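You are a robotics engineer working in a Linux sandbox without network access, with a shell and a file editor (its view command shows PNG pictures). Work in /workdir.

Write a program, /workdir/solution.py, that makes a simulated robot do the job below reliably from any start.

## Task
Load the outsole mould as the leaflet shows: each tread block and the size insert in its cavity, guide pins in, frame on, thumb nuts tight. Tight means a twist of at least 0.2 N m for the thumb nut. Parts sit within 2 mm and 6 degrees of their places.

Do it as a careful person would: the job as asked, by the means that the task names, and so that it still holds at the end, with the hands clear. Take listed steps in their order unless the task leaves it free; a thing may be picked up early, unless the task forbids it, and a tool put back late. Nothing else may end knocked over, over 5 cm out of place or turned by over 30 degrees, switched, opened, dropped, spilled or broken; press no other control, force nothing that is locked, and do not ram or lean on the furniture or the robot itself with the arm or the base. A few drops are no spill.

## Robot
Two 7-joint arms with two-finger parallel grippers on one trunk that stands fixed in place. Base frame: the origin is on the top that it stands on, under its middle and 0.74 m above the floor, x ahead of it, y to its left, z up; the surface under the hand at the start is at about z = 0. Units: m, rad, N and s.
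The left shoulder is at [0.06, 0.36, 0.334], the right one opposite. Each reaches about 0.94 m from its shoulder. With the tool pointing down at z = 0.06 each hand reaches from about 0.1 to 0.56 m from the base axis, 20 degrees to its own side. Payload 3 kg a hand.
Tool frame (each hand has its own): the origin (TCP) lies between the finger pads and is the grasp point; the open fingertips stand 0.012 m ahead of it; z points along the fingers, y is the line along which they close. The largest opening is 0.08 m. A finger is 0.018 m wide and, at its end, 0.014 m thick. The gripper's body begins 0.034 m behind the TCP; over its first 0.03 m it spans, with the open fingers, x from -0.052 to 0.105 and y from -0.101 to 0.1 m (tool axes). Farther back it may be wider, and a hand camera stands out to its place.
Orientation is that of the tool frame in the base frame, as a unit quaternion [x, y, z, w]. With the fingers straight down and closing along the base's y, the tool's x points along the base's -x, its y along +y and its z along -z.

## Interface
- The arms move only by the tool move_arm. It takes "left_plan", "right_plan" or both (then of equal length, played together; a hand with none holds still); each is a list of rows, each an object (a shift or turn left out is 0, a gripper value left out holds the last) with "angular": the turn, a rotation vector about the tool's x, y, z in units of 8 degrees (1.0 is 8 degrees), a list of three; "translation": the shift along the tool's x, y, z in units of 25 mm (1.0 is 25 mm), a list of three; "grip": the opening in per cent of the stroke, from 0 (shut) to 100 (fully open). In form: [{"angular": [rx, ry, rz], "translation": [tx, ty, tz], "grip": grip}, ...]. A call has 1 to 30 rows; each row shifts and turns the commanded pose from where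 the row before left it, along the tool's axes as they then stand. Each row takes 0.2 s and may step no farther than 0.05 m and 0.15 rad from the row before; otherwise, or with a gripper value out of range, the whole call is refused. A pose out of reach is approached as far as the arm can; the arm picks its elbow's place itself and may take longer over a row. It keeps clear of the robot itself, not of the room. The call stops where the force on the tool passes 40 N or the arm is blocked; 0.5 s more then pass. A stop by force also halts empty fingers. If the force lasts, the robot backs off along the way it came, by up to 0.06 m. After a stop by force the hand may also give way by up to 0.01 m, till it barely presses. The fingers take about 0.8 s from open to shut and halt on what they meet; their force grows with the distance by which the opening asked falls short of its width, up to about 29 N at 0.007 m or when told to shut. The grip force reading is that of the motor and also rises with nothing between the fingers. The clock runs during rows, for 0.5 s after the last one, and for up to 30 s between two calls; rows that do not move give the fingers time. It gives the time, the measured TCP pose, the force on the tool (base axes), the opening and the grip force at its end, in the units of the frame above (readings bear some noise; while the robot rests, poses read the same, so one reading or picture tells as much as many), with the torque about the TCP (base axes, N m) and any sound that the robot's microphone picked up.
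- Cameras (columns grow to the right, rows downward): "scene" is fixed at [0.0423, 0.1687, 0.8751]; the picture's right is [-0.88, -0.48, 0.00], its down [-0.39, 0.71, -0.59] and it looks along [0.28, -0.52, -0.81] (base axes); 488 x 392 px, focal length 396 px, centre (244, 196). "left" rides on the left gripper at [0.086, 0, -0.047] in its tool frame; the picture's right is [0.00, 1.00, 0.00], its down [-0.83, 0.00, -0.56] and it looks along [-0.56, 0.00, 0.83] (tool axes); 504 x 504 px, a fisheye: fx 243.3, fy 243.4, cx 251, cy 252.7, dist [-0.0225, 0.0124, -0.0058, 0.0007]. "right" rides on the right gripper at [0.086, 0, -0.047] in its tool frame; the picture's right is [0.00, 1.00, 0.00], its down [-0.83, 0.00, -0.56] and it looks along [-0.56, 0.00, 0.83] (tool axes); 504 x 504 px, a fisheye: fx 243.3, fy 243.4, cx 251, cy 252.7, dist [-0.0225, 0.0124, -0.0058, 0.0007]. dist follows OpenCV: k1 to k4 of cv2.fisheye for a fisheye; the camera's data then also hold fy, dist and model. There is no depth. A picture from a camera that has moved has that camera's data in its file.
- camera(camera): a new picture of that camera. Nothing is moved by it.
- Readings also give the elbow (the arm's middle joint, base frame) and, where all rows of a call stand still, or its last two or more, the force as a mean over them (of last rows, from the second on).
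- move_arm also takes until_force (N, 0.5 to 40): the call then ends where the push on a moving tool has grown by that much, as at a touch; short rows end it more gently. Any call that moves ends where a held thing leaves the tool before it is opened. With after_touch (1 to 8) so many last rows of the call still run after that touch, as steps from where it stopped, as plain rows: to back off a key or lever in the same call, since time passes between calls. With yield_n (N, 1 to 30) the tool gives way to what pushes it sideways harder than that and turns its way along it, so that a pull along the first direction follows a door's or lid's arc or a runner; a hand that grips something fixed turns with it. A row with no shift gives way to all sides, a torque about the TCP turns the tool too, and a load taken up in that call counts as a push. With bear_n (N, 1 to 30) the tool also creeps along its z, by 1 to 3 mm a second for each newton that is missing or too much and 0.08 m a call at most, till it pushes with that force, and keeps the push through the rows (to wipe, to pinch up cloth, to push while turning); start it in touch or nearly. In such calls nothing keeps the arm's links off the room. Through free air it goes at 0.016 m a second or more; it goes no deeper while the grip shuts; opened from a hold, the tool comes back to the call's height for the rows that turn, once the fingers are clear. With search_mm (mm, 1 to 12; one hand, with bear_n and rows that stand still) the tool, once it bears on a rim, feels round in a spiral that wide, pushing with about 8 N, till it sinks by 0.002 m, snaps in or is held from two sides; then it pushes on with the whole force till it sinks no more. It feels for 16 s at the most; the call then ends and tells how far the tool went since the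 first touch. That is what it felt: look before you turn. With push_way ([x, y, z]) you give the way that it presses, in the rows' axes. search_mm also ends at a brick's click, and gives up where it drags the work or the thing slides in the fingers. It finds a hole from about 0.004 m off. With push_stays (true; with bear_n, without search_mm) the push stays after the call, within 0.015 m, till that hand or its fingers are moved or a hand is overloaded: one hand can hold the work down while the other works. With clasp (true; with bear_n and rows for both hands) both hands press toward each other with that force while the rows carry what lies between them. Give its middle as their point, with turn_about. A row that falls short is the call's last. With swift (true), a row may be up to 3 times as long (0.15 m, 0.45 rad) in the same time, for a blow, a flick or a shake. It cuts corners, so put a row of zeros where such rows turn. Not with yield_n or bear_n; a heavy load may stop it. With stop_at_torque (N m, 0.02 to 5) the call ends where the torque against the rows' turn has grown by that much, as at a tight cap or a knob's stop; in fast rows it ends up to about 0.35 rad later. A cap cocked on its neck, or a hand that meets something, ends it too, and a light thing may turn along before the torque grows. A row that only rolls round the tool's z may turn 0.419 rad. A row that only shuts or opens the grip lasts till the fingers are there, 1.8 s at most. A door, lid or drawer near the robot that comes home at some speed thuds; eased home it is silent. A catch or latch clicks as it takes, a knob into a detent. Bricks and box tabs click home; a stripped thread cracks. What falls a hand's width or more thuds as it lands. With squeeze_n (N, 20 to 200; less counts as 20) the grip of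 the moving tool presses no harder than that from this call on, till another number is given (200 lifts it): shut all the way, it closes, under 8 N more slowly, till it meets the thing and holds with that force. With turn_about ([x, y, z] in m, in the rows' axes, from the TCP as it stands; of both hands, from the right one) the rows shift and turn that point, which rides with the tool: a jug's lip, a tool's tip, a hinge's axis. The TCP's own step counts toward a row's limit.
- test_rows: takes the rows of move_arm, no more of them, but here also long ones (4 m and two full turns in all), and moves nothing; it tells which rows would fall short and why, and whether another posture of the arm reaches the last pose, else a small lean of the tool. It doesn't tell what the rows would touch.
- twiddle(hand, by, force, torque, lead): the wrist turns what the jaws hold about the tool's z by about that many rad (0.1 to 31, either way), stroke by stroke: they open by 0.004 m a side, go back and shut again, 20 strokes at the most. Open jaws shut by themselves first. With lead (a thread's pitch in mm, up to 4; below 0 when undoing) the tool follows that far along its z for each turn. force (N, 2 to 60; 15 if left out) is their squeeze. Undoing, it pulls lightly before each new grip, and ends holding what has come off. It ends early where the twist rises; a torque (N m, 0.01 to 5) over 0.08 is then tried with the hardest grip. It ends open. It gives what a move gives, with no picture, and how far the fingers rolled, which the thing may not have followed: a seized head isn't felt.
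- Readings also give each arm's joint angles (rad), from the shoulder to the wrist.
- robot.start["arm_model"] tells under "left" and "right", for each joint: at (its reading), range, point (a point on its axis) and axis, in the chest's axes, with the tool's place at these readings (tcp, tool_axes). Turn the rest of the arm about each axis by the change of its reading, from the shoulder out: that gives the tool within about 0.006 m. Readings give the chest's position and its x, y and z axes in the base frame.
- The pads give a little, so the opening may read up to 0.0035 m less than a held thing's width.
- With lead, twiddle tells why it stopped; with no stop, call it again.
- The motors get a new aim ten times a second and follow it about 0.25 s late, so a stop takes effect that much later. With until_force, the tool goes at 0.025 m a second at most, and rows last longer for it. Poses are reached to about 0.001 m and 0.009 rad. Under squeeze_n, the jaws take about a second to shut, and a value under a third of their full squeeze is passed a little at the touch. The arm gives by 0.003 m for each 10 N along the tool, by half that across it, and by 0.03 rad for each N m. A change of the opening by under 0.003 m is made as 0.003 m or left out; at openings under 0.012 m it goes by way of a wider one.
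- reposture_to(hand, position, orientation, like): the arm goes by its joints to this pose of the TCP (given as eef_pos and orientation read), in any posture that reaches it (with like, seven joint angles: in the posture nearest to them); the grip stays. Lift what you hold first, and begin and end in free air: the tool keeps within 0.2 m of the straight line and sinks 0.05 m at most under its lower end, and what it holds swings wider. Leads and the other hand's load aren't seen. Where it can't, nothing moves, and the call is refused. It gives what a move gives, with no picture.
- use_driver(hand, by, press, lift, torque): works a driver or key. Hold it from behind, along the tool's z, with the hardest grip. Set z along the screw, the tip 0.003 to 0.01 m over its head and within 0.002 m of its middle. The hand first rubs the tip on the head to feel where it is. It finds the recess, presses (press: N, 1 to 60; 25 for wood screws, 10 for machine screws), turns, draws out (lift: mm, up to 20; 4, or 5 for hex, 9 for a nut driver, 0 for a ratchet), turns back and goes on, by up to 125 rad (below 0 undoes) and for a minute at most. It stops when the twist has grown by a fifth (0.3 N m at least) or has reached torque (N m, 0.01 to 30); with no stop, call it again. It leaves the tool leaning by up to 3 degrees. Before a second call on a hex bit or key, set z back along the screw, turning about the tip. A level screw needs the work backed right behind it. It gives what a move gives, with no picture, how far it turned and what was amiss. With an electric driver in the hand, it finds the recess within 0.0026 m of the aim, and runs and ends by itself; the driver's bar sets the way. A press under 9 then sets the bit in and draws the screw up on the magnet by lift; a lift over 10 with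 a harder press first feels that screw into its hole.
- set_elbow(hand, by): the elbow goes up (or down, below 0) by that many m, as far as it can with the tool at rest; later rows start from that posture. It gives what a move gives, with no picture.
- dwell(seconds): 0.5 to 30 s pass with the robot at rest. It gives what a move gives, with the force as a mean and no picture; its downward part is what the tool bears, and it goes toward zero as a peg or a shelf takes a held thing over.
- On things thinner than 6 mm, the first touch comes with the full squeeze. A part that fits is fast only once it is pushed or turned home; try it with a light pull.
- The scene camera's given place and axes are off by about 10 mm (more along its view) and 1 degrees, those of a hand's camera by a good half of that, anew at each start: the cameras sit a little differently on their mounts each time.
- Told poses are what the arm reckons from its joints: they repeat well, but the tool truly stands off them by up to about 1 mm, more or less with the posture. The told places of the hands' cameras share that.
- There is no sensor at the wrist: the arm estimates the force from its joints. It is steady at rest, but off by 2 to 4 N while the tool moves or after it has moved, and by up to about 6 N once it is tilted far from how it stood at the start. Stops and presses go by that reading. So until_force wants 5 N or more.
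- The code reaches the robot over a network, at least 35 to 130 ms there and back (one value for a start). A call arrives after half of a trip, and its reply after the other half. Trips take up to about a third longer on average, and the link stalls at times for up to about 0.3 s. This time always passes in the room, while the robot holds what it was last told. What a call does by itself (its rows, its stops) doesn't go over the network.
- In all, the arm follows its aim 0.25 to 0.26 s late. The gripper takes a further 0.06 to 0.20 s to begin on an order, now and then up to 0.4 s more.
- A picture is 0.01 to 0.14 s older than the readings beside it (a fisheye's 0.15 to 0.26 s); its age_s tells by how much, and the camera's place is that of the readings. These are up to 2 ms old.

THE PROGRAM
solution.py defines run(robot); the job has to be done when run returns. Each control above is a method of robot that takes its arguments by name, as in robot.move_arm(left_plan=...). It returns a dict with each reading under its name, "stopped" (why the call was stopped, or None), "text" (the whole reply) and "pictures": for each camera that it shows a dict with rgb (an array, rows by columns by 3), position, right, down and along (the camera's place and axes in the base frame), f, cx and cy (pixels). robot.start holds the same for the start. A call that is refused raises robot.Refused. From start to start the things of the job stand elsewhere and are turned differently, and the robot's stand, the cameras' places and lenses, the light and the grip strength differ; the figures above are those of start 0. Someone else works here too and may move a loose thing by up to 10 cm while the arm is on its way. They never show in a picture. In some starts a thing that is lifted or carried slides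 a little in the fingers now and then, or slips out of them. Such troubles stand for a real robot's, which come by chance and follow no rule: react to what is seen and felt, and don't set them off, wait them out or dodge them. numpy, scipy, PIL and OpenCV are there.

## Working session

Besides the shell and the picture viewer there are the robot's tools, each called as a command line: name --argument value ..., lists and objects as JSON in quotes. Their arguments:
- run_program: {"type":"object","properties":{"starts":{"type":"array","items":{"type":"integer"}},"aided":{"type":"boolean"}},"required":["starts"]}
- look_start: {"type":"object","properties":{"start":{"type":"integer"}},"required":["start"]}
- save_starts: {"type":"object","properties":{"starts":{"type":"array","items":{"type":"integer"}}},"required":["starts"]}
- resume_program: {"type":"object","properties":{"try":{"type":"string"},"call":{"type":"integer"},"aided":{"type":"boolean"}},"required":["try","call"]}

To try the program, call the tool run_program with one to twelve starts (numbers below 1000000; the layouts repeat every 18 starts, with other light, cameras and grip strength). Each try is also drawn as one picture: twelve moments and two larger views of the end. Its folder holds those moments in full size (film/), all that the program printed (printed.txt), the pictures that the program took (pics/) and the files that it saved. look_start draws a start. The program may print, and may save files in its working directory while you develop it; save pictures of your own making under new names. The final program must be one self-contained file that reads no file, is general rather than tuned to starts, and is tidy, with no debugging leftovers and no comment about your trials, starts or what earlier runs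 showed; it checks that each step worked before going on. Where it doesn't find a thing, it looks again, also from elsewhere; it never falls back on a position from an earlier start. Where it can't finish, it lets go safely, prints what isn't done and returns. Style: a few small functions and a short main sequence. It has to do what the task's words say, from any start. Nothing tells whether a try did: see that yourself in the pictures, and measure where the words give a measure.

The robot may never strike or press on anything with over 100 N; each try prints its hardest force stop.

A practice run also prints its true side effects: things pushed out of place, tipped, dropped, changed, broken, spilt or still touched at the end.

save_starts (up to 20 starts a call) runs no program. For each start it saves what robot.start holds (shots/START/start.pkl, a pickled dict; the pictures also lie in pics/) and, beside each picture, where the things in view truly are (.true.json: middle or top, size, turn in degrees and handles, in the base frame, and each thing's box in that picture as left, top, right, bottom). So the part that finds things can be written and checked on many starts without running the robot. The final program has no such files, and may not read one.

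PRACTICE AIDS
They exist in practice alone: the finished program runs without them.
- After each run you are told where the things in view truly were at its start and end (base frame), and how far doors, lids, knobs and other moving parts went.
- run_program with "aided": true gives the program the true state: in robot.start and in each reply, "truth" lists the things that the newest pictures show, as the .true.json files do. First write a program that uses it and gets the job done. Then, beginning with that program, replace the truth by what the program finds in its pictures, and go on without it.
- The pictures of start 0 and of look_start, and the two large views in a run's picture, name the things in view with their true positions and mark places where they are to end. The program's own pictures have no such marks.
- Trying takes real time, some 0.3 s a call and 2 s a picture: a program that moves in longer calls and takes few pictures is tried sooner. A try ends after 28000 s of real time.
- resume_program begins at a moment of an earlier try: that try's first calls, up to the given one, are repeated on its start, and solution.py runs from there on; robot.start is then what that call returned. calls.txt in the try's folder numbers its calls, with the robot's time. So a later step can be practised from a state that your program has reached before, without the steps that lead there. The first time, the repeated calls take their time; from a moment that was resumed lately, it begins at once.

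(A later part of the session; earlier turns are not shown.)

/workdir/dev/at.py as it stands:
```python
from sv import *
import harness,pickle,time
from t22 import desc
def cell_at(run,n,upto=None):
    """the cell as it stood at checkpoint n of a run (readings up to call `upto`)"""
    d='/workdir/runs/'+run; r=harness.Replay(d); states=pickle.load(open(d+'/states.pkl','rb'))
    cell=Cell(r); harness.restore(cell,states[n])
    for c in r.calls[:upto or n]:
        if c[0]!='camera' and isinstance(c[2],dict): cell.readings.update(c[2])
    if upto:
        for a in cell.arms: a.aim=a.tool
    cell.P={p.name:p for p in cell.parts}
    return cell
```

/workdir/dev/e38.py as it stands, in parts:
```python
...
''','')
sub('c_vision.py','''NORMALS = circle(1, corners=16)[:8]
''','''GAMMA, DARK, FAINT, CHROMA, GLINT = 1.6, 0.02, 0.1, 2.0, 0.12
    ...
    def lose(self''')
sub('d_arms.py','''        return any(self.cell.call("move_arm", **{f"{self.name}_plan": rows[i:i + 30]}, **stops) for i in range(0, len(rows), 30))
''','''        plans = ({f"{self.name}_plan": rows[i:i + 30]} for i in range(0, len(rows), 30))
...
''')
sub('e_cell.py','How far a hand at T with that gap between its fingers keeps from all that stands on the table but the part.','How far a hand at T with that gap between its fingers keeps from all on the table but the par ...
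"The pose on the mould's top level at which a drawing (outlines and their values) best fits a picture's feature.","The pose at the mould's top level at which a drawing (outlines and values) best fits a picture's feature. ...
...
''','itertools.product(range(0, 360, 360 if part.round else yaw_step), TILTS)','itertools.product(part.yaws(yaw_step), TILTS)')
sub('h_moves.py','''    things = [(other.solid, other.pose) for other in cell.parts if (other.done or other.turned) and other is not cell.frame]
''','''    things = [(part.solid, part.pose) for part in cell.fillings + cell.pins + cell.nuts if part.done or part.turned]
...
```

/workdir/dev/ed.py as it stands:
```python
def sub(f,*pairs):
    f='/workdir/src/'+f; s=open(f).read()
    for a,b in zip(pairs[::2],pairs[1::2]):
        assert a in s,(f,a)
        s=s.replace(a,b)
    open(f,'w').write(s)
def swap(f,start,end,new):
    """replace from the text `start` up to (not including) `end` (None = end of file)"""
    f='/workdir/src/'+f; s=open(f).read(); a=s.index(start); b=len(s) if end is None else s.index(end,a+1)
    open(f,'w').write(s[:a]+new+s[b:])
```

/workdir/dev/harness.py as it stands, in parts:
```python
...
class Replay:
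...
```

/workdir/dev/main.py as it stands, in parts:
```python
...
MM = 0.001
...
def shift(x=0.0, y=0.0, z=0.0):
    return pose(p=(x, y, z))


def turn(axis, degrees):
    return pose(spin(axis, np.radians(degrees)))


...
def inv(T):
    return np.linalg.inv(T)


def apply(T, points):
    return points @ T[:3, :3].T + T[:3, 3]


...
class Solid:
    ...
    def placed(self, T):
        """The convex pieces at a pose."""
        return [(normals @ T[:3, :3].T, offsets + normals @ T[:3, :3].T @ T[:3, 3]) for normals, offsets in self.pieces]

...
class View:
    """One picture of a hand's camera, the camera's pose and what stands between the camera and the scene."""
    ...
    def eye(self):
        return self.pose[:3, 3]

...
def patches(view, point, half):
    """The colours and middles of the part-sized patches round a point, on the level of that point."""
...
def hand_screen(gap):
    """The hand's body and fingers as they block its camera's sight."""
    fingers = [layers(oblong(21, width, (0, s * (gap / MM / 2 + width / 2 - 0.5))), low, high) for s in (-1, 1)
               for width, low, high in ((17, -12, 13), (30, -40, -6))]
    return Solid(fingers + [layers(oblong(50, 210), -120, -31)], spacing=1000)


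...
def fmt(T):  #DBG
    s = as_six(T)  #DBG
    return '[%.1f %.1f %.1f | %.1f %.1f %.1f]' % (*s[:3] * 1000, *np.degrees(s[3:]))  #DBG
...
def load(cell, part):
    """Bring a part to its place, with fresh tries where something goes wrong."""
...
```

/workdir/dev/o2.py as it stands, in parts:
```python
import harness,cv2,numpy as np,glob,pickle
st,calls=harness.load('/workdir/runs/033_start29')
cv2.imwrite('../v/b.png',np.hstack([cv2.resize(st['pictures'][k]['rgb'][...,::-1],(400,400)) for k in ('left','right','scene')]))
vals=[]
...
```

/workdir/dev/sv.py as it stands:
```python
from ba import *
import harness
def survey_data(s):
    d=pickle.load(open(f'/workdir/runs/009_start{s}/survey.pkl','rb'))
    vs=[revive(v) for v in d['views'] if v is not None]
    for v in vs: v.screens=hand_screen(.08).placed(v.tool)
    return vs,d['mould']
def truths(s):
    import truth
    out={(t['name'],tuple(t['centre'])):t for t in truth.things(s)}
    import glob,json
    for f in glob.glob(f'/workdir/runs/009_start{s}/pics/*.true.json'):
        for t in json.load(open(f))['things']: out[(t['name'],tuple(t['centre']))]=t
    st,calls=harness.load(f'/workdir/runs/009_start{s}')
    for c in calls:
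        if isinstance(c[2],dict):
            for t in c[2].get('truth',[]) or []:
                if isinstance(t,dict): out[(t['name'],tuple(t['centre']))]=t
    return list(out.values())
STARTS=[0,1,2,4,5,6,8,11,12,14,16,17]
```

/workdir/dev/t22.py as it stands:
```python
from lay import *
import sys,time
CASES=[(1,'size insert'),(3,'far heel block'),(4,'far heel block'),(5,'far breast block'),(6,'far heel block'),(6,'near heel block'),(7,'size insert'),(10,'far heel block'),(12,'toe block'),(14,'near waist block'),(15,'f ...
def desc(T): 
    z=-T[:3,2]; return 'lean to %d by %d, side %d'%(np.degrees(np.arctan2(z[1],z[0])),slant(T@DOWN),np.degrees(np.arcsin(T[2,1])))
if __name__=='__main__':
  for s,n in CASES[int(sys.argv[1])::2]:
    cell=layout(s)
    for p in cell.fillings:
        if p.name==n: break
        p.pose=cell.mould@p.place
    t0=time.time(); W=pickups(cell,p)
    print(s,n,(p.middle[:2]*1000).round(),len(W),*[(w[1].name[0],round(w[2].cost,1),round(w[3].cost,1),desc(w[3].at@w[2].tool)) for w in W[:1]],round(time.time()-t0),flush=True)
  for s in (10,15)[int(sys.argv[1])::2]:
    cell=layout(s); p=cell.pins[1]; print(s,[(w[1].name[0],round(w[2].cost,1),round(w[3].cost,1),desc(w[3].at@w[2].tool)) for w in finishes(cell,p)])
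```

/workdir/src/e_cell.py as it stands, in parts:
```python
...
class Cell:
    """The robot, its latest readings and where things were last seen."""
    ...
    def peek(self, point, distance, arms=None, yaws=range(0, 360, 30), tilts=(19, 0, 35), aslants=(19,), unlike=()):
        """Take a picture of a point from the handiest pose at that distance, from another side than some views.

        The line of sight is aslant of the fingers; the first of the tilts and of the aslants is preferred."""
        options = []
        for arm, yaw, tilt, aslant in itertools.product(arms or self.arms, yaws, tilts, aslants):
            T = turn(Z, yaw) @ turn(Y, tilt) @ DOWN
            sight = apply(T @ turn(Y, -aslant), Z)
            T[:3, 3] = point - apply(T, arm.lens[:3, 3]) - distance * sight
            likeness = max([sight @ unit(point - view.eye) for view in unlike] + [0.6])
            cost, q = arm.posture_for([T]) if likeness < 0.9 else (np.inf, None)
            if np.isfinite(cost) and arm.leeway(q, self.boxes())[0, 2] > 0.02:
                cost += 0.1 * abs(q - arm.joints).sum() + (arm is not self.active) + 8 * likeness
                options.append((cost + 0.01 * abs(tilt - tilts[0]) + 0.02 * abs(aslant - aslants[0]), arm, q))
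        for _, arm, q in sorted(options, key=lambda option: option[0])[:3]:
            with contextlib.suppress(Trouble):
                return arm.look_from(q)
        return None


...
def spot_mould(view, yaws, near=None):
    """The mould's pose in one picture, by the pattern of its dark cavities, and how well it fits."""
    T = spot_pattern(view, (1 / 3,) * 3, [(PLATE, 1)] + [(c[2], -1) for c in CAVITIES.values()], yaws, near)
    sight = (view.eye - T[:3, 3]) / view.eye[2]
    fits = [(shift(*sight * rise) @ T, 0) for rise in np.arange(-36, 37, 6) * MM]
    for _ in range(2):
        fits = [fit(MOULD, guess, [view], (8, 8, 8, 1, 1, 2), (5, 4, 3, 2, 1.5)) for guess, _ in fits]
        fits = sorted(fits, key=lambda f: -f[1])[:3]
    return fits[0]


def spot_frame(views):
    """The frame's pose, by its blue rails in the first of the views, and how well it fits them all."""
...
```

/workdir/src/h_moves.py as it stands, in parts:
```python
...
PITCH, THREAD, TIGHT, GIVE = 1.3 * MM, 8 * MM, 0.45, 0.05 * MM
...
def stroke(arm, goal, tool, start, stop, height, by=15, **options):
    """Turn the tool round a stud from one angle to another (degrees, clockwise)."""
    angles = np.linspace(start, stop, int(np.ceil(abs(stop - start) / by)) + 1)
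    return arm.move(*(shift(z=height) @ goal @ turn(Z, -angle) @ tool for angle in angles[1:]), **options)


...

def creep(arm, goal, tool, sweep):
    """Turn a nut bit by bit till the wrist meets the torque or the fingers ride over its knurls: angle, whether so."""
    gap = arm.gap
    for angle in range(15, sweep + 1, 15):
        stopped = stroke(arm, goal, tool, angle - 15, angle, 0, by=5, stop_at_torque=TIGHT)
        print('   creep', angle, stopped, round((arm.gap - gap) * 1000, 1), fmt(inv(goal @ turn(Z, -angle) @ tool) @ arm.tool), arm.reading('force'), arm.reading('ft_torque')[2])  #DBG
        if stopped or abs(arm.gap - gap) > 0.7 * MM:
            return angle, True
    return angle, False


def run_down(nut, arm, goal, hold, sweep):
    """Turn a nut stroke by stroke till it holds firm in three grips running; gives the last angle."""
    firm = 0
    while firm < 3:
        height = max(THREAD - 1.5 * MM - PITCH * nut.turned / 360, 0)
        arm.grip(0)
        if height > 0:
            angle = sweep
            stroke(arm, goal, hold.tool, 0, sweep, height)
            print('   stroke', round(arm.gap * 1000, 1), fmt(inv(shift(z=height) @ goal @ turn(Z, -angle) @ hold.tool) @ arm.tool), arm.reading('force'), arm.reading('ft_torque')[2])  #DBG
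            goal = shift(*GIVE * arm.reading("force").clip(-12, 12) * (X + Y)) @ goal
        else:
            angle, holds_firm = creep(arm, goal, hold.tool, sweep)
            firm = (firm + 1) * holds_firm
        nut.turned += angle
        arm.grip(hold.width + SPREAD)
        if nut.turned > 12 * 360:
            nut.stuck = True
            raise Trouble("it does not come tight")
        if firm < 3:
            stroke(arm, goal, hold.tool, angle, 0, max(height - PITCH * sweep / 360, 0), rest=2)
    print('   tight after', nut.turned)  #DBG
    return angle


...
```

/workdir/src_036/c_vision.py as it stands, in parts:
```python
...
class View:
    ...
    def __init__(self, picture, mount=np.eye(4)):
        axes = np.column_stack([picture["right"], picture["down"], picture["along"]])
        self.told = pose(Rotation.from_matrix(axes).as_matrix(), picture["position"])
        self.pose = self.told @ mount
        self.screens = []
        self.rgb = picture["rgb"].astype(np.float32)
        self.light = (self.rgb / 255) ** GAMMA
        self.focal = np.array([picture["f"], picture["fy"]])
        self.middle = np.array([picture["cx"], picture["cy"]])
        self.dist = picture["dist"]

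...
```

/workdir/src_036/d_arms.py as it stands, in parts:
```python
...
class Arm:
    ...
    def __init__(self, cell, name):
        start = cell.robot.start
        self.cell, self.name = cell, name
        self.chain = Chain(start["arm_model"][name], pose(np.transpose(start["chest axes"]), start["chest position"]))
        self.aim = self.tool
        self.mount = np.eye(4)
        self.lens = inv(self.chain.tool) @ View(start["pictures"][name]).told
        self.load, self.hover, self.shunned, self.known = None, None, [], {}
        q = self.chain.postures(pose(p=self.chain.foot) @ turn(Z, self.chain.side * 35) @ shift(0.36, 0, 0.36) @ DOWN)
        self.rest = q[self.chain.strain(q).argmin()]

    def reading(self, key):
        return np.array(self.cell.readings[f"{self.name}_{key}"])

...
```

View /workdir/v/b.png

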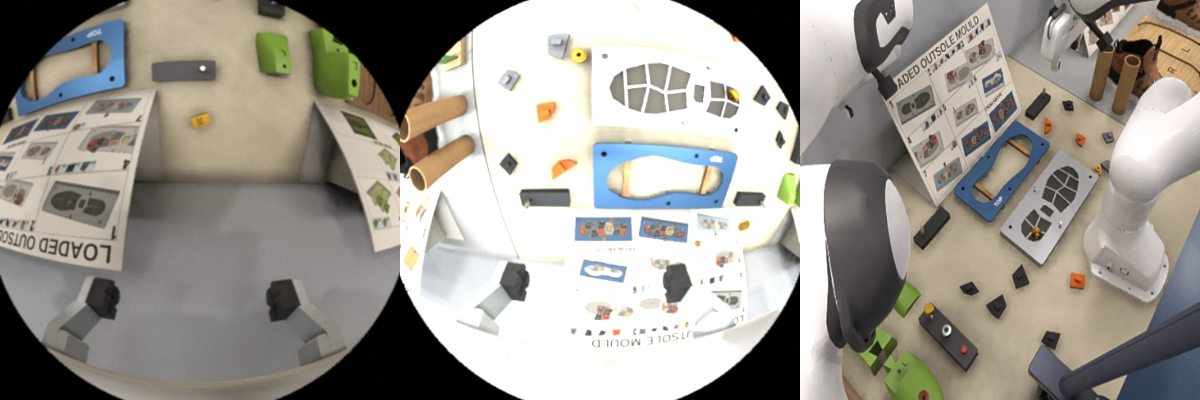

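```bash
cd /workdir/dev; cat > o3.py <<'E'
from at import *
run='033_start29'
st,calls=harness.load('/workdir/runs/'+run)
cell=Cell(harness.Replay('/workdir/runs/'+run))
def view(n,k,sig):
    name,pic=list(calls[n-1][2]['pictures'].items())[0] if n else ('right',st['pictures']['right']); arm=cell.arms[name=='right']
    rgb=pic['rgb'].astype(np.float32); b=((rgb.min(-1)-235)/15).clip(0,1)
    if sig: b=cv2.GaussianBlur(b,(0,0),sig)
    pic=dict(pic,rgb=rgb*(1+k*b[...,None]))
    v=View(pic); v.tool=v.told@inv(arm.lens); v.screens=hand_screen(.08).placed(v.tool); return v
M=shift(.245,-.35)@turn(Z,-90)
for k,sig in ((0,0),(.2,0),(.4,0),(.4,.7),(.7,.7)):
    print(k,sig)
    for n in (0,5,10):
        v=view(n,k,sig); T,s=spot_mould(v,[-90],M[:3,3]); F,fs=spot_frame([v]); print('  ',n,round(s,2),fmt(inv(M)@T),'frame',round(fs,2),[ (c[:2],(apply(inv(M),p)[:2]*1000).round().astype(int).tolist()) for c,p in patches(v,np.append(v.eye[:2],.01),.3) if abs(apply(inv(M),p)[0])>170*MM and apply(inv(M),p)[1]<.2] if n==0 else '')
E
python3 o3.py
```

```text
0 0
   0 0.39 [-0.6 6.1 -1.8 | 0.3 1.0 -0.2] frame 0.72 [('br', [222, 165]), ('br', [174, -45]), ('bl', [322, 145]), ('gr', [292, -15]), ('gr', [201, -65])]
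   5 0.27 [-4.9 1.1 -8.3 | 0.4 0.6 -0.1] frame 0.72 
   10 0.26 [6.0 3.4 -6.7 | -0.1 0.7 1.2] frame 0.79 
0.2 0
   0 0.54 [-1.2 8.0 1.5 | 0.2 -0.7 0.0] frame 0.7 [('br', [222, 165]), ('br', [174, -45]), ('bl', [322, 146]), ('gr', [387, 98]), ('gr', [386, 4]), ('gr', [386, 4]), ('gr', [296, -17]), ('gr', [205, -66])]
   5 0.29 [-2.4 1.0 -21.7 | 0.7 -1.1 0.3] frame 0.78 
   10 0.34 [6.7 5.0 -3.8 | 0.3 0.0 0.0] frame 0.83 
0.4 0
   0 0.56 [-1.2 7.9 1.1 | 0.2 -0.6 -0.0] frame 0.68 [('br', [222, 165]), ('br', [174, -45]), ('bl', [323, 146]), ('gr', [382, -91]), ('gr', [383, 5]), ('gr', [377, 99]), ('gr', [294, -16]), ('gr', [204, -65])]
   5 0.31 [-2.1 1.3 -22.3 | 0.5 -1.6 0.0] frame 0.78 
   10 0.36 [6.8 4.9 -3.3 | 0.1 -0.3 0.0] frame 0.83 
0.4 0.7
   0 0.54 [-1.2 8.1 1.5 | 0.1 -0.6 -0.0] frame 0.71 [('br', [222, 165]), ('br', [174, -45]), ('bl', [323, 146]), ('gr', [382, -92]), ('gr', [383, 5]), ('gr', [377, 99]), ('gr', [294, -16]), ('gr', [204, -65])]
   5 0.29 [-2.3 1.0 -21.8 | 0.7 -1.2 0.3] frame 0.76 
   10 0.34 [6.7 4.9 -3.8 | 0.3 -0.0 0.0] frame 0.82 
0.7 0.7
   0 0.57 [-1.3 7.9 1.1 | 0.1 -0.4 -0.0] frame 0.69 [('br', [222, 165]), ('br', [174, -45]), ('bl', [322, 146]), ('gr', [382, -90]), ('gr', [382, 5]), ('gr', [376, 99]), ('gr', [293, -16]), ('gr', [210, -66]), ('gr', [206, -51])]
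   5 0.31 [-2.4 1.3 -21.6 | 0.6 -1.5 0.1] frame 0.76 
   10 0.35 [6.7 4.8 -3.6 | -0.0 -0.1 0.0] frame 0.82 
```

```bash
cd /workdir/dev; cp -r ../src ../src_037; python3 - <<'E'
from ed import *
swap('h_moves.py','def creep(arm, goal, tool, sweep):','def run_down(','''def creep(arm, goal, tool, sweep):
    """Turn a nut bit by bit till the wrist meets the torque or the fingers ride over its knurls: angle, whether so."""
    gaps = [arm.gap]
    for angle in range(15, sweep + 1, 15):
        stopped = stroke(arm, goal, tool, angle - 15, angle, 0, by=5, stop_at_torque=TIGHT)
        gaps.append(arm.gap)
        print('   creep', angle, stopped, round((arm.gap - gaps[0]) * 1000, 1), fmt(inv(goal @ turn(Z, -angle) @ tool) @ arm.tool), arm.reading('force'), arm.reading('ft_torque')[2])  #DBG
        if stopped or arm.gap - min(gaps) > 0.7 * MM:
            break
    return angle, stopped or np.ptp(gaps) > 0.7 * MM


''')
sub('c_vision.py','''        self.rgb = picture["rgb"].astype(np.float32)
''','''        self.rgb = picture["rgb"].astype(np.float32)
        self.dazzled = (self.rgb.min(-1) > 245).mean() > 0.2
        if self.dazzled:  # what is clipped to white is in truth brighter still
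            self.rgb *= 1 + 0.4 * ((self.rgb - 235) / 15).clip(0, 1)
''')
sub('d_arms.py','''        self.lens = inv(self.chain.tool) @ View(start["pictures"][name]).told
''','''        view = View(start["pictures"][name])
        self.lens, self.dazzled = inv(self.chain.tool) @ view.told, view.dazzled
''')
sub('e_cell.py','''(arm is not self.active) + 8 * likeness
''','''(arm is not self.active) + 8 * likeness + 20 * arm.dazzled
''','''    return fits[0]
''','''    return fits[0][0], fits[0][1] * (1.4 if view.dazzled else 1)
''')
E
cd ..; ./build.sh; python3 dev/lint.py; sed -i 's/for k,sig in .*/for k,sig in ((0,0),):/' dev/o3.py; cd dev; python3 o3.py
```

```text
once: []
long load_frame 28
undefined: set()
2051 lines; 0 over 120
0 0
   0 0.78 [-1.2 8.1 1.1 | 0.3 -0.7 0.1] frame 0.73 [('br', [174, -46]), ('br', [174, 135]), ('or', [235, 49]), ('or', [214, 159]), ('bl', [323, 146]), ('gr', [387, 99]), ('gr', [386, 4]), ('gr', [386, 4]), ('gr', [383, -90]), ('gr', [296, -17]), ('gr', [205, -66])]
   5 0.43 [-2.1 1.3 -22.4 | 0.5 -1.7 0.1] frame 0.75 
   10 0.5 [6.9 4.9 -3.2 | 0.0 -0.3 0.0] frame 0.74 
```

run_program --starts '[29,120,121,122,123,124,125,126,127,128,134,137]' --aided true

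```text
start 29: the program ran to its end; ended at 1810 s after 1013 calls; force stops 0; side effects: none; picture: runs/038_start29/film.png
truly, at the start (base frame, m): orange tread block middle [0.399, -0.566, 0.01], turned -151.0 degrees; black tread block middle [0.389, -0.679, 0.01], turned 118.0 degrees; grey tread block middle [0.031, -0.576, 0.01], turned 179.0 degrees; grey tread block middle [0.169, -0.564, 0.01], turned -98.0 degrees; black tread block middle [0.211, -0.059, 0.01], turned -12.0 degrees; black tread block middle [0.207, -0.142, 0.01], turned -112.0 degrees; orange tread block middle [0.086, -0.227, 0.01], turned 13.0 degrees; grey tread block middle [0.219, -0.654, 0.01], turned -48.0 degrees; black tread block middle [0.074, -0.083, 0.01], turned 18.0 degrees; black tread block middle [0.292, -0.041, 0.01], turned -116.0 degrees; orange tread block middle [0.288, -0.587, 0.01], turned -79.0 degrees; brass size insert middle [0.564, -0.06, 0.008], turned 17.0 degrees; blue mould frame middle [0.418, -0.35, 0.016], turned -90.0 degrees; guide pin middle [0.468, -0.058, 0.027], turned 90.0 degrees; guide pin middle [0.468, -0.642, 0.027], turned 90.0 degrees; thumb nut middle [0.227, -0.245, 0.027], turned 42.0 degrees
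truly, at the end (base frame, m): orange tread block middle [0.25, -0.464, 0.024], turned -90.0 degrees; black tread block middle [0.225, -0.434, 0.024], turned -90.0 degrees; grey tread block middle [0.268, -0.432, 0.024], turned -90.0 degrees; grey tread block middle [0.223, -0.398, 0.024], turned -90.0 degrees; black tread block middle [0.268, -0.398, 0.024], turned -90.0 degrees; black tread block middle [0.224, -0.359, 0.024], turned -90.0 degrees; orange tread block middle [0.264, -0.361, 0.024], turned -90.0 degrees; grey tread block middle [0.228, -0.28, 0.024], turned -90.0 degrees; black tread block middle [0.26, -0.28, 0.024], turned -90.0 degrees; black tread block middle [0.227, -0.243, 0.024], turned -90.0 degrees; orange tread block middle [0.26, -0.242, 0.024], turned -90.0 degrees; brass size insert middle [0.242, -0.32, 0.022], turned -90.0 degrees; blue mould frame middle [0.246, -0.35, 0.024], turned -90.0 degrees; guide pin middle [0.296, -0.22, 0.026], turned -32.0 degrees; guide pin middle [0.195, -0.485, 0.026], turned 130.0 degrees; thumb nut middle [0.301, -0.345, 0.037], turned 44.0 degrees
end call 1008 t 1802
Not done: nothing
 real 2484 s, in calls 2165 s

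start 120: the program ran to its end; ended at 1406 s after 827 calls; force stops 0; side effects: none; picture: runs/038_start120/film.png
truly, at the start (base frame, m): orange tread block middle [0.629, -0.624, 0.01], turned 51.0 degrees; black tread block middle [0.325, -0.609, 0.01], turned -145.0 degrees; grey tread block middle [0.093, -0.509, 0.01], turned -20.0 degrees; grey tread block middle [0.095, -0.595, 0.01], turned 171.0 degrees; black tread block middle [0.301, -0.112, 0.01], turned 66.0 degrees; black tread block middle [0.399, -0.056, 0.01], turned 80.0 degrees; orange tread block middle [0.273, 0.007, 0.01], turned -44.0 degrees; grey tread block middle [0.257, -0.603, 0.01], turned -85.0 degrees; black tread block middle [0.103, 0.042, 0.01], turned -111.0 degrees; black tread block middle [0.528, -0.038, 0.01], turned -84.0 degrees; orange tread block middle [0.185, -0.545, 0.01], turned -92.0 degrees; brass size insert middle [0.059, -0.158, 0.008], turned -25.0 degrees; blue mould frame middle [0.418, -0.3, 0.016], turned -90.0 degrees; guide pin middle [0.468, -0.008, 0.027], turned 90.0 degrees; guide pin middle [0.468, -0.592, 0.027], turned 90.0 degrees; thumb nut middle [0.419, -0.241, 0.009], turned -120.0 degrees
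truly, at the end (base frame, m): orange tread block middle [0.25, -0.414, 0.024], turned -90.0 degrees; black tread block middle [0.225, -0.383, 0.024], turned -90.0 degrees; grey tread block middle [0.267, -0.382, 0.024], turned -90.0 degrees; grey tread block middle [0.223, -0.348, 0.024], turned -90.0 degrees; black tread block middle [0.268, -0.348, 0.024], turned -90.0 degrees; black tread block middle [0.224, -0.31, 0.024], turned -90.0 degrees; orange tread block middle [0.264, -0.31, 0.024], turned -90.0 degrees; grey tread block middle [0.229, -0.23, 0.024], turned -90.0 degrees; black tread block middle [0.261, -0.231, 0.024], turned -90.0 degrees; black tread block middle [0.228, -0.193, 0.024], turned -90.0 degrees; orange tread block middle [0.26, -0.192, 0.024], turned -90.0 degrees; brass size insert middle [0.242, -0.27, 0.022], turned -90.0 degrees; blue mould frame middle [0.246, -0.3, 0.024], turned -90.0 degrees; guide pin middle [0.296, -0.17, 0.026], turned -30.0 degrees; guide pin middle [0.195, -0.435, 0.026], turned 110.0 degrees; thumb nut middle [0.301, -0.295, 0.037], turned -49.0 degrees
end call 822 t 1397
Not done: nothing
 real 1948 s, in calls 1708 s

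start 121: the program ran to its end; ended at 1688 s after 604 calls; force stops 0; side effects: none; picture: runs/038_start121/film.png
truly, at the start (base frame, m): orange tread block middle [0.371, -0.245, 0.01], turned -97.0 degrees; black tread block middle [0.335, -0.317, 0.01], turned -177.0 degrees; grey tread block middle [0.399, -0.338, 0.01], turned -17.0 degrees; grey tread block middle [0.221, -0.296, 0.01], turned 150.0 degrees; black tread block middle [0.216, 0.239, 0.01], turned 83.0 degrees; black tread block middle [-0.019, 0.143, 0.01], turned -82.0 degrees; orange tread block middle [0.129, 0.015, 0.01], turned 32.0 degrees; grey tread block middle [0.568, -0.38, 0.01], turned -111.0 degrees; black tread block middle [0.411, 0.173, 0.01], turned -78.0 degrees; black tread block middle [0.293, 0.159, 0.01], turned 10.0 degrees; orange tread block middle [0.119, -0.207, 0.01], turned 70.0 degrees; brass size insert middle [0.24, 0.177, 0.008], turned 7.0 degrees; blue mould frame middle [0.418, -0.05, 0.016], turned -90.0 degrees; guide pin middle [0.468, 0.242, 0.027], turned 90.0 degrees; guide pin middle [0.468, -0.342, 0.027], turned 90.0 degrees; thumb nut middle [0.323, 0.168, 0.009], turned -119.0 degrees
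truly, at the end (base frame, m): orange tread block middle [0.371, -0.245, 0.01], turned -97.0 degrees; black tread block middle [0.335, -0.317, 0.01], turned -177.0 degrees; grey tread block middle [0.399, -0.338, 0.01], turned -17.0 degrees; grey tread block middle [0.221, -0.296, 0.01], turned 150.0 degrees; black tread block middle [0.216, 0.239, 0.01], turned 83.0 degrees; black tread block middle [-0.019, 0.143, 0.01], turned -82.0 degrees; orange tread block middle [0.129, 0.015, 0.01], turned 32.0 degrees; grey tread block middle [0.568, -0.38, 0.01], turned -111.0 degrees; black tread block middle [0.411, 0.173, 0.01], turned -78.0 degrees; black tread block middle [0.293, 0.159, 0.01], turned 10.0 degrees; orange tread block middle [0.051, 0.028, 0.01], turned 19.0 degrees; brass size insert middle [0.242, -0.02, 0.022], turned -90.0 degrees; blue mould frame middle [0.418, -0.05, 0.016], turned -90.0 degrees; guide pin middle [0.468, 0.242, 0.027], turned 90.0 degrees; guide pin middle [0.468, -0.342, 0.027], turned 90.0 degrees; thumb nut middle [0.323, 0.168, 0.009], turned -119.0 degrees
end call 599 t 1679
Not done: far heel block, far breast block, near heel block, near breast block, far waist block, far ball block, near waist block, near ball block, far front block, near front block, toe block, heel guide pin, toe guide pin, frame, far thumb nut, near thumb nut
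 real 2560 s, in calls 1485 s

start 122: the program ran to its end; ended at 1412 s after 828 calls; force stops 0; side effects: none; picture: runs/038_start122/film.png
truly, at the start (base frame, m): orange tread block middle [0.589, -0.705, 0.01], turned -120.0 degrees; black tread block middle [0.143, -0.511, 0.01], turned 171.0 degrees; grey tread block middle [0.354, -0.651, 0.01], turned -121.0 degrees; grey tread block middle [0.356, -0.578, 0.01], turned 134.0 degrees; black tread block middle [0.261, -0.059, 0.01], turned -176.0 degrees; black tread block middle [0.111, -0.014, 0.01], turned -101.0 degrees; orange tread block middle [0.176, -0.079, 0.01], turned -176.0 degrees; grey tread block middle [0.54, -0.614, 0.01], turned 145.0 degrees; black tread block middle [0.288, -0.126, 0.01], turned 96.0 degrees; black tread block middle [0.358, -0.116, 0.01], turned 148.0 degrees; orange tread block middle [0.111, -0.66, 0.01], turned 115.0 degrees; brass size insert middle [0.126, -0.139, 0.008], turned 5.0 degrees; blue mould frame middle [0.418, -0.35, 0.016], turned -90.0 degrees; guide pin middle [0.468, -0.058, 0.027], turned 90.0 degrees; guide pin middle [0.468, -0.642, 0.027], turned 90.0 degrees; thumb nut middle [0.392, -0.158, 0.009], turned -20.0 degrees
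truly, at the end (base frame, m): orange tread block middle [0.251, -0.464, 0.024], turned -90.0 degrees; black tread block middle [0.225, -0.434, 0.024], turned -90.0 degrees; grey tread block middle [0.268, -0.432, 0.024], turned -90.0 degrees; grey tread block middle [0.224, -0.398, 0.024], turned -89.0 degrees; black tread block middle [0.268, -0.399, 0.024], turned -90.0 degrees; black tread block middle [0.224, -0.36, 0.024], turned -90.0 degrees; orange tread block middle [0.264, -0.361, 0.024], turned -90.0 degrees; grey tread block middle [0.228, -0.28, 0.024], turned -90.0 degrees; black tread block middle [0.261, -0.281, 0.024], turned -91.0 degrees; black tread block middle [0.227, -0.243, 0.024], turned -90.0 degrees; orange tread block middle [0.26, -0.242, 0.024], turned -90.0 degrees; brass size insert middle [0.242, -0.32, 0.022], turned -90.0 degrees; blue mould frame middle [0.246, -0.35, 0.024], turned -90.0 degrees; guide pin middle [0.296, -0.22, 0.026], turned 10.0 degrees; guide pin middle [0.195, -0.485, 0.026], turned 150.0 degrees; thumb nut middle [0.301, -0.345, 0.037], turned 20.0 degrees
end call 823 t 1402
Not done: nothing
 real 2000 s, in calls 1737 s

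start 123: the program ran to its end; ended at 1227 s after 649 calls; force stops 0; side effects: none; picture: runs/038_start123/film.png
truly, at the start (base frame, m): orange tread block middle [0.482, -0.555, 0.01], turned -98.0 degrees; black tread block middle [0.133, -0.533, 0.01], turned 2.0 degrees; grey tread block middle [0.129, -0.46, 0.01], turned 18.0 degrees; grey tread block middle [0.288, -0.474, 0.01], turned -158.0 degrees; black tread block middle [0.154, -0.235, 0.01], turned 137.0 degrees; black tread block middle [0.303, 0.031, 0.01], turned 23.0 degrees; orange tread block middle [0.063, 0.129, 0.01], turned -10.0 degrees; grey tread block middle [0.388, -0.542, 0.01], turned 16.0 degrees; black tread block middle [0.182, 0.085, 0.01], turned -96.0 degrees; black tread block middle [0.404, -0.002, 0.01], turned -166.0 degrees; orange tread block middle [0.335, -0.408, 0.01], turned 1.0 degrees; brass size insert middle [0.056, -0.141, 0.008], turned 45.0 degrees; blue mould frame middle [0.412, -0.202, 0.016], turned -90.0 degrees; guide pin middle [0.468, 0.092, 0.027], turned 90.0 degrees; guide pin middle [0.468, -0.492, 0.027], turned 90.0 degrees; thumb nut middle [0.275, 0.098, 0.009], turned 141.0 degrees
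truly, at the end (base frame, m): orange tread block middle [0.25, -0.314, 0.024], turned -90.0 degrees; black tread block middle [0.225, -0.283, 0.024], turned -90.0 degrees; grey tread block middle [0.267, -0.282, 0.024], turned -90.0 degrees; grey tread block middle [0.224, -0.248, 0.024], turned -90.0 degrees; black tread block middle [0.268, -0.249, 0.024], turned -90.0 degrees; black tread block middle [0.225, -0.21, 0.024], turned -90.0 degrees; orange tread block middle [0.264, -0.211, 0.024], turned -90.0 degrees; grey tread block middle [0.229, -0.13, 0.024], turned -90.0 degrees; black tread block middle [0.261, -0.131, 0.024], turned -90.0 degrees; black tread block middle [0.227, -0.093, 0.024], turned -90.0 degrees; orange tread block middle [0.261, -0.092, 0.024], turned -90.0 degrees; brass size insert middle [0.242, -0.17, 0.022], turned -90.0 degrees; blue mould frame middle [0.246, -0.2, 0.024], turned -90.0 degrees; guide pin middle [0.296, -0.07, 0.026], turned 111.0 degrees; guide pin middle [0.195, -0.335, 0.026], turned 149.0 degrees; thumb nut middle [0.189, -0.155, 0.037], turned 9.0 degrees
end call 644 t 1216
Not done: nothing
 real 1703 s, in calls 1444 s

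start 124: the program ran to its end; ended at 1780 s after 892 calls; force stops 1, the hardest at 40 N; side effects: none; picture: runs/038_start124/film.png
truly, at the start (base frame, m): orange tread block middle [0.118, -0.076, 0.01], turned -71.0 degrees; black tread block middle [0.308, -0.413, 0.01], turned 68.0 degrees; grey tread block middle [0.048, -0.141, 0.01], turned -81.0 degrees; grey tread block middle [0.295, -0.34, 0.01], turned 150.0 degrees; black tread block middle [0.368, 0.172, 0.01], turned -171.0 degrees; orange tread block middle [0.296, 0.205, 0.01], turned -23.0 degrees; grey tread block middle [0.36, -0.262, 0.01], turned -70.0 degrees; black tread block middle [0.431, 0.298, 0.01], turned -154.0 degrees; orange tread block middle [0.204, -0.346, 0.01], turned 134.0 degrees; brass size insert middle [0.526, 0.304, 0.008], turned 122.0 degrees; blue mould frame middle [0.418, -0.05, 0.016], turned -90.0 degrees; guide pin middle [0.468, 0.242, 0.027], turned 90.0 degrees; guide pin middle [0.468, -0.342, 0.027], turned 90.0 degrees; thumb nut middle [0.339, -0.078, 0.013], turned -90.0 degrees; thumb nut middle [0.432, -0.068, 0.009], turned 152.0 degrees; leaflet middle [0.597, -0.05, 0.133], turned -90.0 degrees
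truly, at the end (base frame, m): orange tread block middle [0.25, -0.164, 0.024], turned -90.0 degrees; black tread block middle [0.225, -0.133, 0.024], turned -90.0 degrees; grey tread block middle [0.267, -0.132, 0.024], turned -90.0 degrees; black tread block middle [0.268, -0.098, 0.024], turned -90.0 degrees; orange tread block middle [0.264, -0.06, 0.024], turned -90.0 degrees; blue mould frame middle [0.418, -0.05, 0.016], turned -90.0 degrees; guide pin middle [0.468, -0.342, 0.027], turned 90.0 degrees; thumb nut middle [0.339, -0.078, 0.013], turned -90.0 degrees; thumb nut middle [0.432, -0.068, 0.009], turned 152.0 degrees; card tube middle [0.335, -0.483, 0.08], turned 90.0 degrees; right upper tongue middle [0.204, -0.6, 0.11], turned to -0.0 degrees (shut 0.0, open 75.0); card tube middle [0.245, -0.483, 0.08], turned 90.0 degrees; left heel part middle [0.417, 0.486, 0.049], turned -177.0 degrees; right upper middle [0.215, -0.6, 0.067], turned 179.0 degrees; leaflet middle [0.596, 0.68, 0.133], turned -90.0 degrees; green ticket middle [0.142, -0.48, 0.039], turned -90.0 degrees
truly, parts that move: right upper tongue turns from 0 (shut) to 75 (open) degrees: -0 at the start, -0 to -0 on the way, -0 at the end
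end call 888 t 1770
Not done: heel guide pin, toe guide pin, frame, far thumb nut, near thumb nut
 real 2415 s, in calls 1774 s

start 125: the program ran to its end; ended at 1364 s after 803 calls; force stops 0; side effects: none; picture: runs/038_start125/film.png
truly, at the start (base frame, m): orange tread block middle [0.07, -0.6, 0.01], turned 161.0 degrees; black tread block middle [0.246, -0.569, 0.01], turned -42.0 degrees; grey tread block middle [0.37, -0.586, 0.01], turned 36.0 degrees; grey tread block middle [0.297, -0.701, 0.01], turned -159.0 degrees; black tread block middle [0.1, -0.098, 0.01], turned -48.0 degrees; black tread block middle [0.303, -0.136, 0.01], turned -115.0 degrees; orange tread block middle [0.216, -0.046, 0.01], turned 105.0 degrees; grey tread block middle [0.069, -0.519, 0.01], turned 15.0 degrees; black tread block middle [0.554, -0.076, 0.01], turned 135.0 degrees; black tread block middle [0.625, -0.021, 0.01], turned -74.0 degrees; orange tread block middle [0.366, -0.659, 0.01], turned -117.0 degrees; brass size insert middle [0.321, -0.06, 0.008], turned -27.0 degrees; blue mould frame middle [0.418, -0.35, 0.016], turned -90.0 degrees; guide pin middle [0.468, -0.058, 0.027], turned 90.0 degrees; guide pin middle [0.468, -0.642, 0.027], turned 90.0 degrees; thumb nut middle [0.392, -0.157, 0.009], turned 59.0 degrees
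truly, at the end (base frame, m): orange tread block middle [0.251, -0.463, 0.024], turned -90.0 degrees; black tread block middle [0.225, -0.434, 0.024], turned -89.0 degrees; grey tread block middle [0.267, -0.432, 0.024], turned -90.0 degrees; grey tread block middle [0.223, -0.398, 0.024], turned -90.0 degrees; black tread block middle [0.268, -0.399, 0.024], turned -90.0 degrees; black tread block middle [0.224, -0.359, 0.024], turned -90.0 degrees; orange tread block middle [0.263, -0.36, 0.024], turned -90.0 degrees; grey tread block middle [0.229, -0.28, 0.024], turned -90.0 degrees; black tread block middle [0.26, -0.281, 0.024], turned -90.0 degrees; black tread block middle [0.227, -0.243, 0.024], turned -89.0 degrees; orange tread block middle [0.261, -0.243, 0.024], turned -90.0 degrees; brass size insert middle [0.242, -0.32, 0.022], turned -90.0 degrees; blue mould frame middle [0.245, -0.349, 0.024], turned -90.0 degrees; guide pin middle [0.296, -0.22, 0.026], turned 12.0 degrees; guide pin middle [0.195, -0.485, 0.026], turned 130.0 degrees; thumb nut middle [0.301, -0.345, 0.037], turned 88.0 degrees
end call 798 t 1356
Not done: nothing
 real 1865 s, in calls 1658 s

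start 126: the program ran to its end; ended at 1306 s after 767 calls; force stops 0; side effects: none; picture: runs/038_start126/film.png
truly, at the start (base frame, m): orange tread block middle [0.38, -0.573, 0.01], turned 76.0 degrees; black tread block middle [0.081, -0.514, 0.01], turned 163.0 degrees; grey tread block middle [0.197, -0.658, 0.01], turned 34.0 degrees; grey tread block middle [0.343, -0.686, 0.01], turned 33.0 degrees; black tread block middle [0.241, -0.119, 0.01], turned 176.0 degrees; black tread block middle [0.143, -0.068, 0.01], turned -166.0 degrees; orange tread block middle [0.529, -0.017, 0.01], turned -140.0 degrees; grey tread block middle [0.063, -0.651, 0.01], turned 11.0 degrees; black tread block middle [0.115, -0.148, 0.01], turned -99.0 degrees; black tread block middle [0.374, -0.107, 0.01], turned -118.0 degrees; orange tread block middle [0.571, -0.644, 0.01], turned 82.0 degrees; brass size insert middle [0.312, -0.09, 0.008], turned -124.0 degrees; blue mould frame middle [0.418, -0.35, 0.016], turned -90.0 degrees; guide pin middle [0.468, -0.058, 0.027], turned 90.0 degrees; guide pin middle [0.468, -0.642, 0.027], turned 90.0 degrees; thumb nut middle [0.181, -0.147, 0.009], turned -23.0 degrees
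truly, at the end (base frame, m): orange tread block middle [0.251, -0.463, 0.024], turned -90.0 degrees; black tread block middle [0.225, -0.433, 0.024], turned -90.0 degrees; grey tread block middle [0.268, -0.432, 0.024], turned -90.0 degrees; grey tread block middle [0.224, -0.398, 0.024], turned -90.0 degrees; black tread block middle [0.268, -0.399, 0.024], turned -90.0 degrees; black tread block middle [0.225, -0.36, 0.024], turned -90.0 degrees; orange tread block middle [0.264, -0.361, 0.024], turned -90.0 degrees; grey tread block middle [0.228, -0.28, 0.024], turned -90.0 degrees; black tread block middle [0.261, -0.281, 0.024], turned -90.0 degrees; black tread block middle [0.227, -0.242, 0.024], turned -90.0 degrees; orange tread block middle [0.261, -0.242, 0.024], turned -90.0 degrees; brass size insert middle [0.243, -0.32, 0.022], turned -90.0 degrees; blue mould frame middle [0.245, -0.35, 0.024], turned -90.0 degrees; guide pin middle [0.296, -0.22, 0.026], turned 11.0 degrees; guide pin middle [0.195, -0.485, 0.026], turned 129.0 degrees; thumb nut middle [0.189, -0.305, 0.037], turned -17.0 degrees
end call 762 t 1295
Not done: nothing
 real 1797 s, in calls 1615 s

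start 127: the program ran to its end; ended at 1429 s after 853 calls; force stops 0; side effects: none; picture: runs/038_start127/film.png
truly, at the start (base frame, m): orange tread block middle [0.129, -0.643, 0.01], turned 180.0 degrees; black tread block middle [0.535, -0.649, 0.01], turned -82.0 degrees; grey tread block middle [0.341, -0.609, 0.01], turned -117.0 degrees; grey tread block middle [0.259, -0.572, 0.01], turned -93.0 degrees; black tread block middle [0.293, -0.115, 0.01], turned -60.0 degrees; orange tread block middle [0.384, -0.041, 0.01], turned -125.0 degrees; grey tread block middle [0.407, -0.651, 0.01], turned -84.0 degrees; black tread block middle [0.378, -0.137, 0.01], turned 118.0 degrees; orange tread block middle [0.119, -0.56, 0.01], turned -37.0 degrees; brass size insert middle [0.434, -0.163, 0.008], turned -3.0 degrees; blue mould frame middle [0.418, -0.35, 0.016], turned -90.0 degrees; guide pin middle [0.468, -0.058, 0.027], turned 90.0 degrees; guide pin middle [0.468, -0.642, 0.027], turned 90.0 degrees; thumb nut middle [0.555, -0.026, 0.009], turned 145.0 degrees; thumb nut middle [0.411, -0.463, 0.013], turned 127.0 degrees; leaflet middle [0.597, -0.35, 0.133], turned -90.0 degrees
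truly, at the end (base frame, m): orange tread block middle [0.25, -0.464, 0.024], turned -90.0 degrees; black tread block middle [0.225, -0.433, 0.024], turned -90.0 degrees; grey tread block middle [0.268, -0.432, 0.024], turned -90.0 degrees; grey tread block middle [0.223, -0.398, 0.024], turned -90.0 degrees; black tread block middle [0.268, -0.399, 0.024], turned -90.0 degrees; black tread block middle [0.224, -0.36, 0.024], turned -90.0 degrees; orange tread block middle [0.264, -0.36, 0.024], turned -91.0 degrees; grey tread block middle [0.228, -0.28, 0.024], turned -90.0 degrees; black tread block middle [0.261, -0.281, 0.024], turned -90.0 degrees; black tread block middle [0.227, -0.243, 0.024], turned -90.0 degrees; orange tread block middle [0.261, -0.242, 0.024], turned -90.0 degrees; brass size insert middle [0.242, -0.32, 0.022], turned -90.0 degrees; blue mould frame middle [0.245, -0.35, 0.024], turned -90.0 degrees; guide pin middle [0.296, -0.22, 0.026], turned -30.0 degrees; guide pin middle [0.195, -0.485, 0.026], turned 109.0 degrees; thumb nut middle [0.301, -0.345, 0.037], turned 148.0 degrees
end call 848 t 1420
Not done: nothing
 real 2008 s, in calls 1763 s

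start 128: the program ran to its end; ended at 1578 s after 892 calls; force stops 1, the hardest at 40 N; side effects: none; picture: runs/038_start128/film.png
truly, at the start (base frame, m): orange tread block middle [0.393, -0.561, 0.01], turned -152.0 degrees; black tread block middle [0.415, -0.686, 0.01], turned -68.0 degrees; grey tread block middle [0.082, -0.668, 0.01], turned 180.0 degrees; grey tread block middle [0.056, -0.588, 0.01], turned -104.0 degrees; black tread block middle [0.222, -0.1, 0.01], turned 51.0 degrees; orange tread block middle [0.323, -0.015, 0.01], turned -20.0 degrees; grey tread block middle [0.24, -0.609, 0.01], turned -144.0 degrees; black tread block middle [0.13, -0.14, 0.01], turned -99.0 degrees; black tread block middle [0.402, -0.138, 0.01], turned -134.0 degrees; orange tread block middle [0.126, -0.579, 0.01], turned -145.0 degrees; brass size insert middle [0.129, -0.226, 0.008], turned 74.0 degrees; blue mould frame middle [0.412, -0.353, 0.016], turned -90.0 degrees; guide pin middle [0.468, -0.058, 0.027], turned 90.0 degrees; guide pin middle [0.468, -0.642, 0.027], turned 90.0 degrees; thumb nut middle [0.417, -0.243, 0.013], turned -4.0 degrees; thumb nut middle [0.346, -0.696, 0.009], turned 17.0 degrees
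truly, at the end (base frame, m): orange tread block middle [0.251, -0.464, 0.024], turned -90.0 degrees; black tread block middle [0.225, -0.433, 0.024], turned -90.0 degrees; grey tread block middle [0.268, -0.432, 0.024], turned -90.0 degrees; grey tread block middle [0.224, -0.398, 0.024], turned -90.0 degrees; black tread block middle [0.268, -0.399, 0.024], turned -90.0 degrees; black tread block middle [0.224, -0.359, 0.024], turned -90.0 degrees; orange tread block middle [0.264, -0.361, 0.024], turned -90.0 degrees; grey tread block middle [0.229, -0.28, 0.024], turned -90.0 degrees; black tread block middle [0.261, -0.281, 0.024], turned -90.0 degrees; black tread block middle [0.227, -0.243, 0.024], turned -90.0 degrees; orange tread block middle [0.26, -0.242, 0.024], turned -90.0 degrees; brass size insert middle [0.242, -0.32, 0.022], turned -90.0 degrees; blue mould frame middle [0.246, -0.35, 0.024], turned -90.0 degrees; guide pin middle [0.296, -0.22, 0.026], turned -30.0 degrees; guide pin middle [0.195, -0.485, 0.026], turned 131.0 degrees; thumb nut middle [0.189, -0.305, 0.037], turned 32.0 degrees
end call 887 t 1569
Not done: nothing
 real 2165 s, in calls 1860 s

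start 134: the program ran to its end; ended at 1101 s after 592 calls; force stops 2, the hardest at 40 N; side effects: none; picture: runs/038_start134/film.png
truly, at the start (base frame, m): orange tread block middle [0.107, -0.041, 0.01], turned 26.0 degrees; black tread block middle [0.591, -0.377, 0.01], turned 104.0 degrees; grey tread block middle [0.111, -0.162, 0.01], turned -172.0 degrees; grey tread block middle [0.35, -0.391, 0.01], turned 173.0 degrees; black tread block middle [0.277, 0.246, 0.01], turned 17.0 degrees; black tread block middle [0.203, 0.155, 0.01], turned -83.0 degrees; orange tread block middle [0.57, 0.251, 0.01], turned 175.0 degrees; grey tread block middle [0.448, -0.429, 0.01], turned -128.0 degrees; black tread block middle [0.097, 0.038, 0.01], turned -67.0 degrees; black tread block middle [0.023, 0.162, 0.01], turned 130.0 degrees; orange tread block middle [0.333, -0.256, 0.01], turned -109.0 degrees; brass size insert middle [0.36, 0.277, 0.008], turned 19.0 degrees; blue mould frame middle [0.418, -0.05, 0.016], turned -90.0 degrees; guide pin middle [0.468, 0.242, 0.027], turned 90.0 degrees; guide pin middle [0.468, -0.342, 0.027], turned 90.0 degrees; thumb nut middle [0.206, 0.125, 0.01], turned 146.0 degrees
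truly, at the end (base frame, m): orange tread block middle [0.251, -0.164, 0.024], turned -90.0 degrees; black tread block middle [0.225, -0.134, 0.024], turned -90.0 degrees; grey tread block middle [0.267, -0.132, 0.024], turned -90.0 degrees; grey tread block middle [0.223, -0.098, 0.024], turned -90.0 degrees; black tread block middle [0.267, -0.099, 0.024], turned -90.0 degrees; black tread block middle [0.224, -0.06, 0.024], turned -90.0 degrees; orange tread block middle [0.264, -0.061, 0.024], turned -90.0 degrees; grey tread block middle [0.229, 0.02, 0.024], turned -90.0 degrees; black tread block middle [0.261, 0.019, 0.024], turned -90.0 degrees; black tread block middle [0.227, 0.056, 0.024], turned -90.0 degrees; orange tread block middle [0.261, 0.057, 0.024], turned -90.0 degrees; brass size insert middle [0.242, -0.02, 0.022], turned -90.0 degrees; blue mould frame middle [0.245, -0.051, 0.024], turned -90.0 degrees; guide pin middle [0.296, 0.08, 0.026], turned -127.0 degrees; guide pin middle [0.195, -0.185, 0.026], turned 27.0 degrees; thumb nut middle [0.189, -0.005, 0.037], turned 150.0 degrees
end call 588 t 1092
Not done: nothing
 real 1519 s, in calls 1300 s

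start 137: the program ran to its end; ended at 1529 s after 842 calls; force stops 0; side effects: none; picture: runs/038_start137/film.png
truly, at the start (base frame, m): orange tread block middle [0.399, -0.566, 0.01], turned -151.0 degrees; black tread block middle [0.389, -0.679, 0.01], turned 118.0 degrees; grey tread block middle [0.031, -0.576, 0.01], turned 179.0 degrees; grey tread block middle [0.169, -0.564, 0.01], turned -98.0 degrees; black tread block middle [0.211, -0.059, 0.01], turned -12.0 degrees; black tread block middle [0.207, -0.142, 0.01], turned -112.0 degrees; orange tread block middle [0.086, -0.227, 0.01], turned 13.0 degrees; grey tread block middle [0.219, -0.654, 0.01], turned -48.0 degrees; black tread block middle [0.074, -0.083, 0.01], turned 18.0 degrees; black tread block middle [0.292, -0.041, 0.01], turned -116.0 degrees; orange tread block middle [0.288, -0.587, 0.01], turned -79.0 degrees; brass size insert middle [0.564, -0.06, 0.008], turned 17.0 degrees; blue mould frame middle [0.418, -0.35, 0.016], turned -90.0 degrees; guide pin middle [0.468, -0.058, 0.027], turned 90.0 degrees; guide pin middle [0.468, -0.642, 0.027], turned 90.0 degrees; thumb nut middle [0.227, -0.245, 0.027], turned 42.0 degrees
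truly, at the end (base frame, m): orange tread block middle [0.25, -0.463, 0.024], turned -90.0 degrees; black tread block middle [0.225, -0.434, 0.024], turned -90.0 degrees; grey tread block middle [0.268, -0.432, 0.024], turned -90.0 degrees; grey tread block middle [0.223, -0.398, 0.024], turned -90.0 degrees; black tread block middle [0.268, -0.398, 0.024], turned -90.0 degrees; black tread block middle [0.225, -0.36, 0.024], turned -90.0 degrees; orange tread block middle [0.263, -0.36, 0.024], turned -90.0 degrees; grey tread block middle [0.228, -0.28, 0.024], turned -90.0 degrees; black tread block middle [0.26, -0.28, 0.024], turned -90.0 degrees; black tread block middle [0.227, -0.243, 0.024], turned -90.0 degrees; orange tread block middle [0.26, -0.242, 0.024], turned -90.0 degrees; brass size insert middle [0.242, -0.32, 0.022], turned -90.0 degrees; blue mould frame middle [0.246, -0.351, 0.024], turned -90.0 degrees; guide pin middle [0.296, -0.22, 0.026], turned -29.0 degrees; guide pin middle [0.195, -0.485, 0.026], turned 130.0 degrees; thumb nut middle [0.301, -0.345, 0.037], turned 178.0 degrees
end call 837 t 1520
Not done: nothing
 real 2049 s, in calls 1816 s
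```

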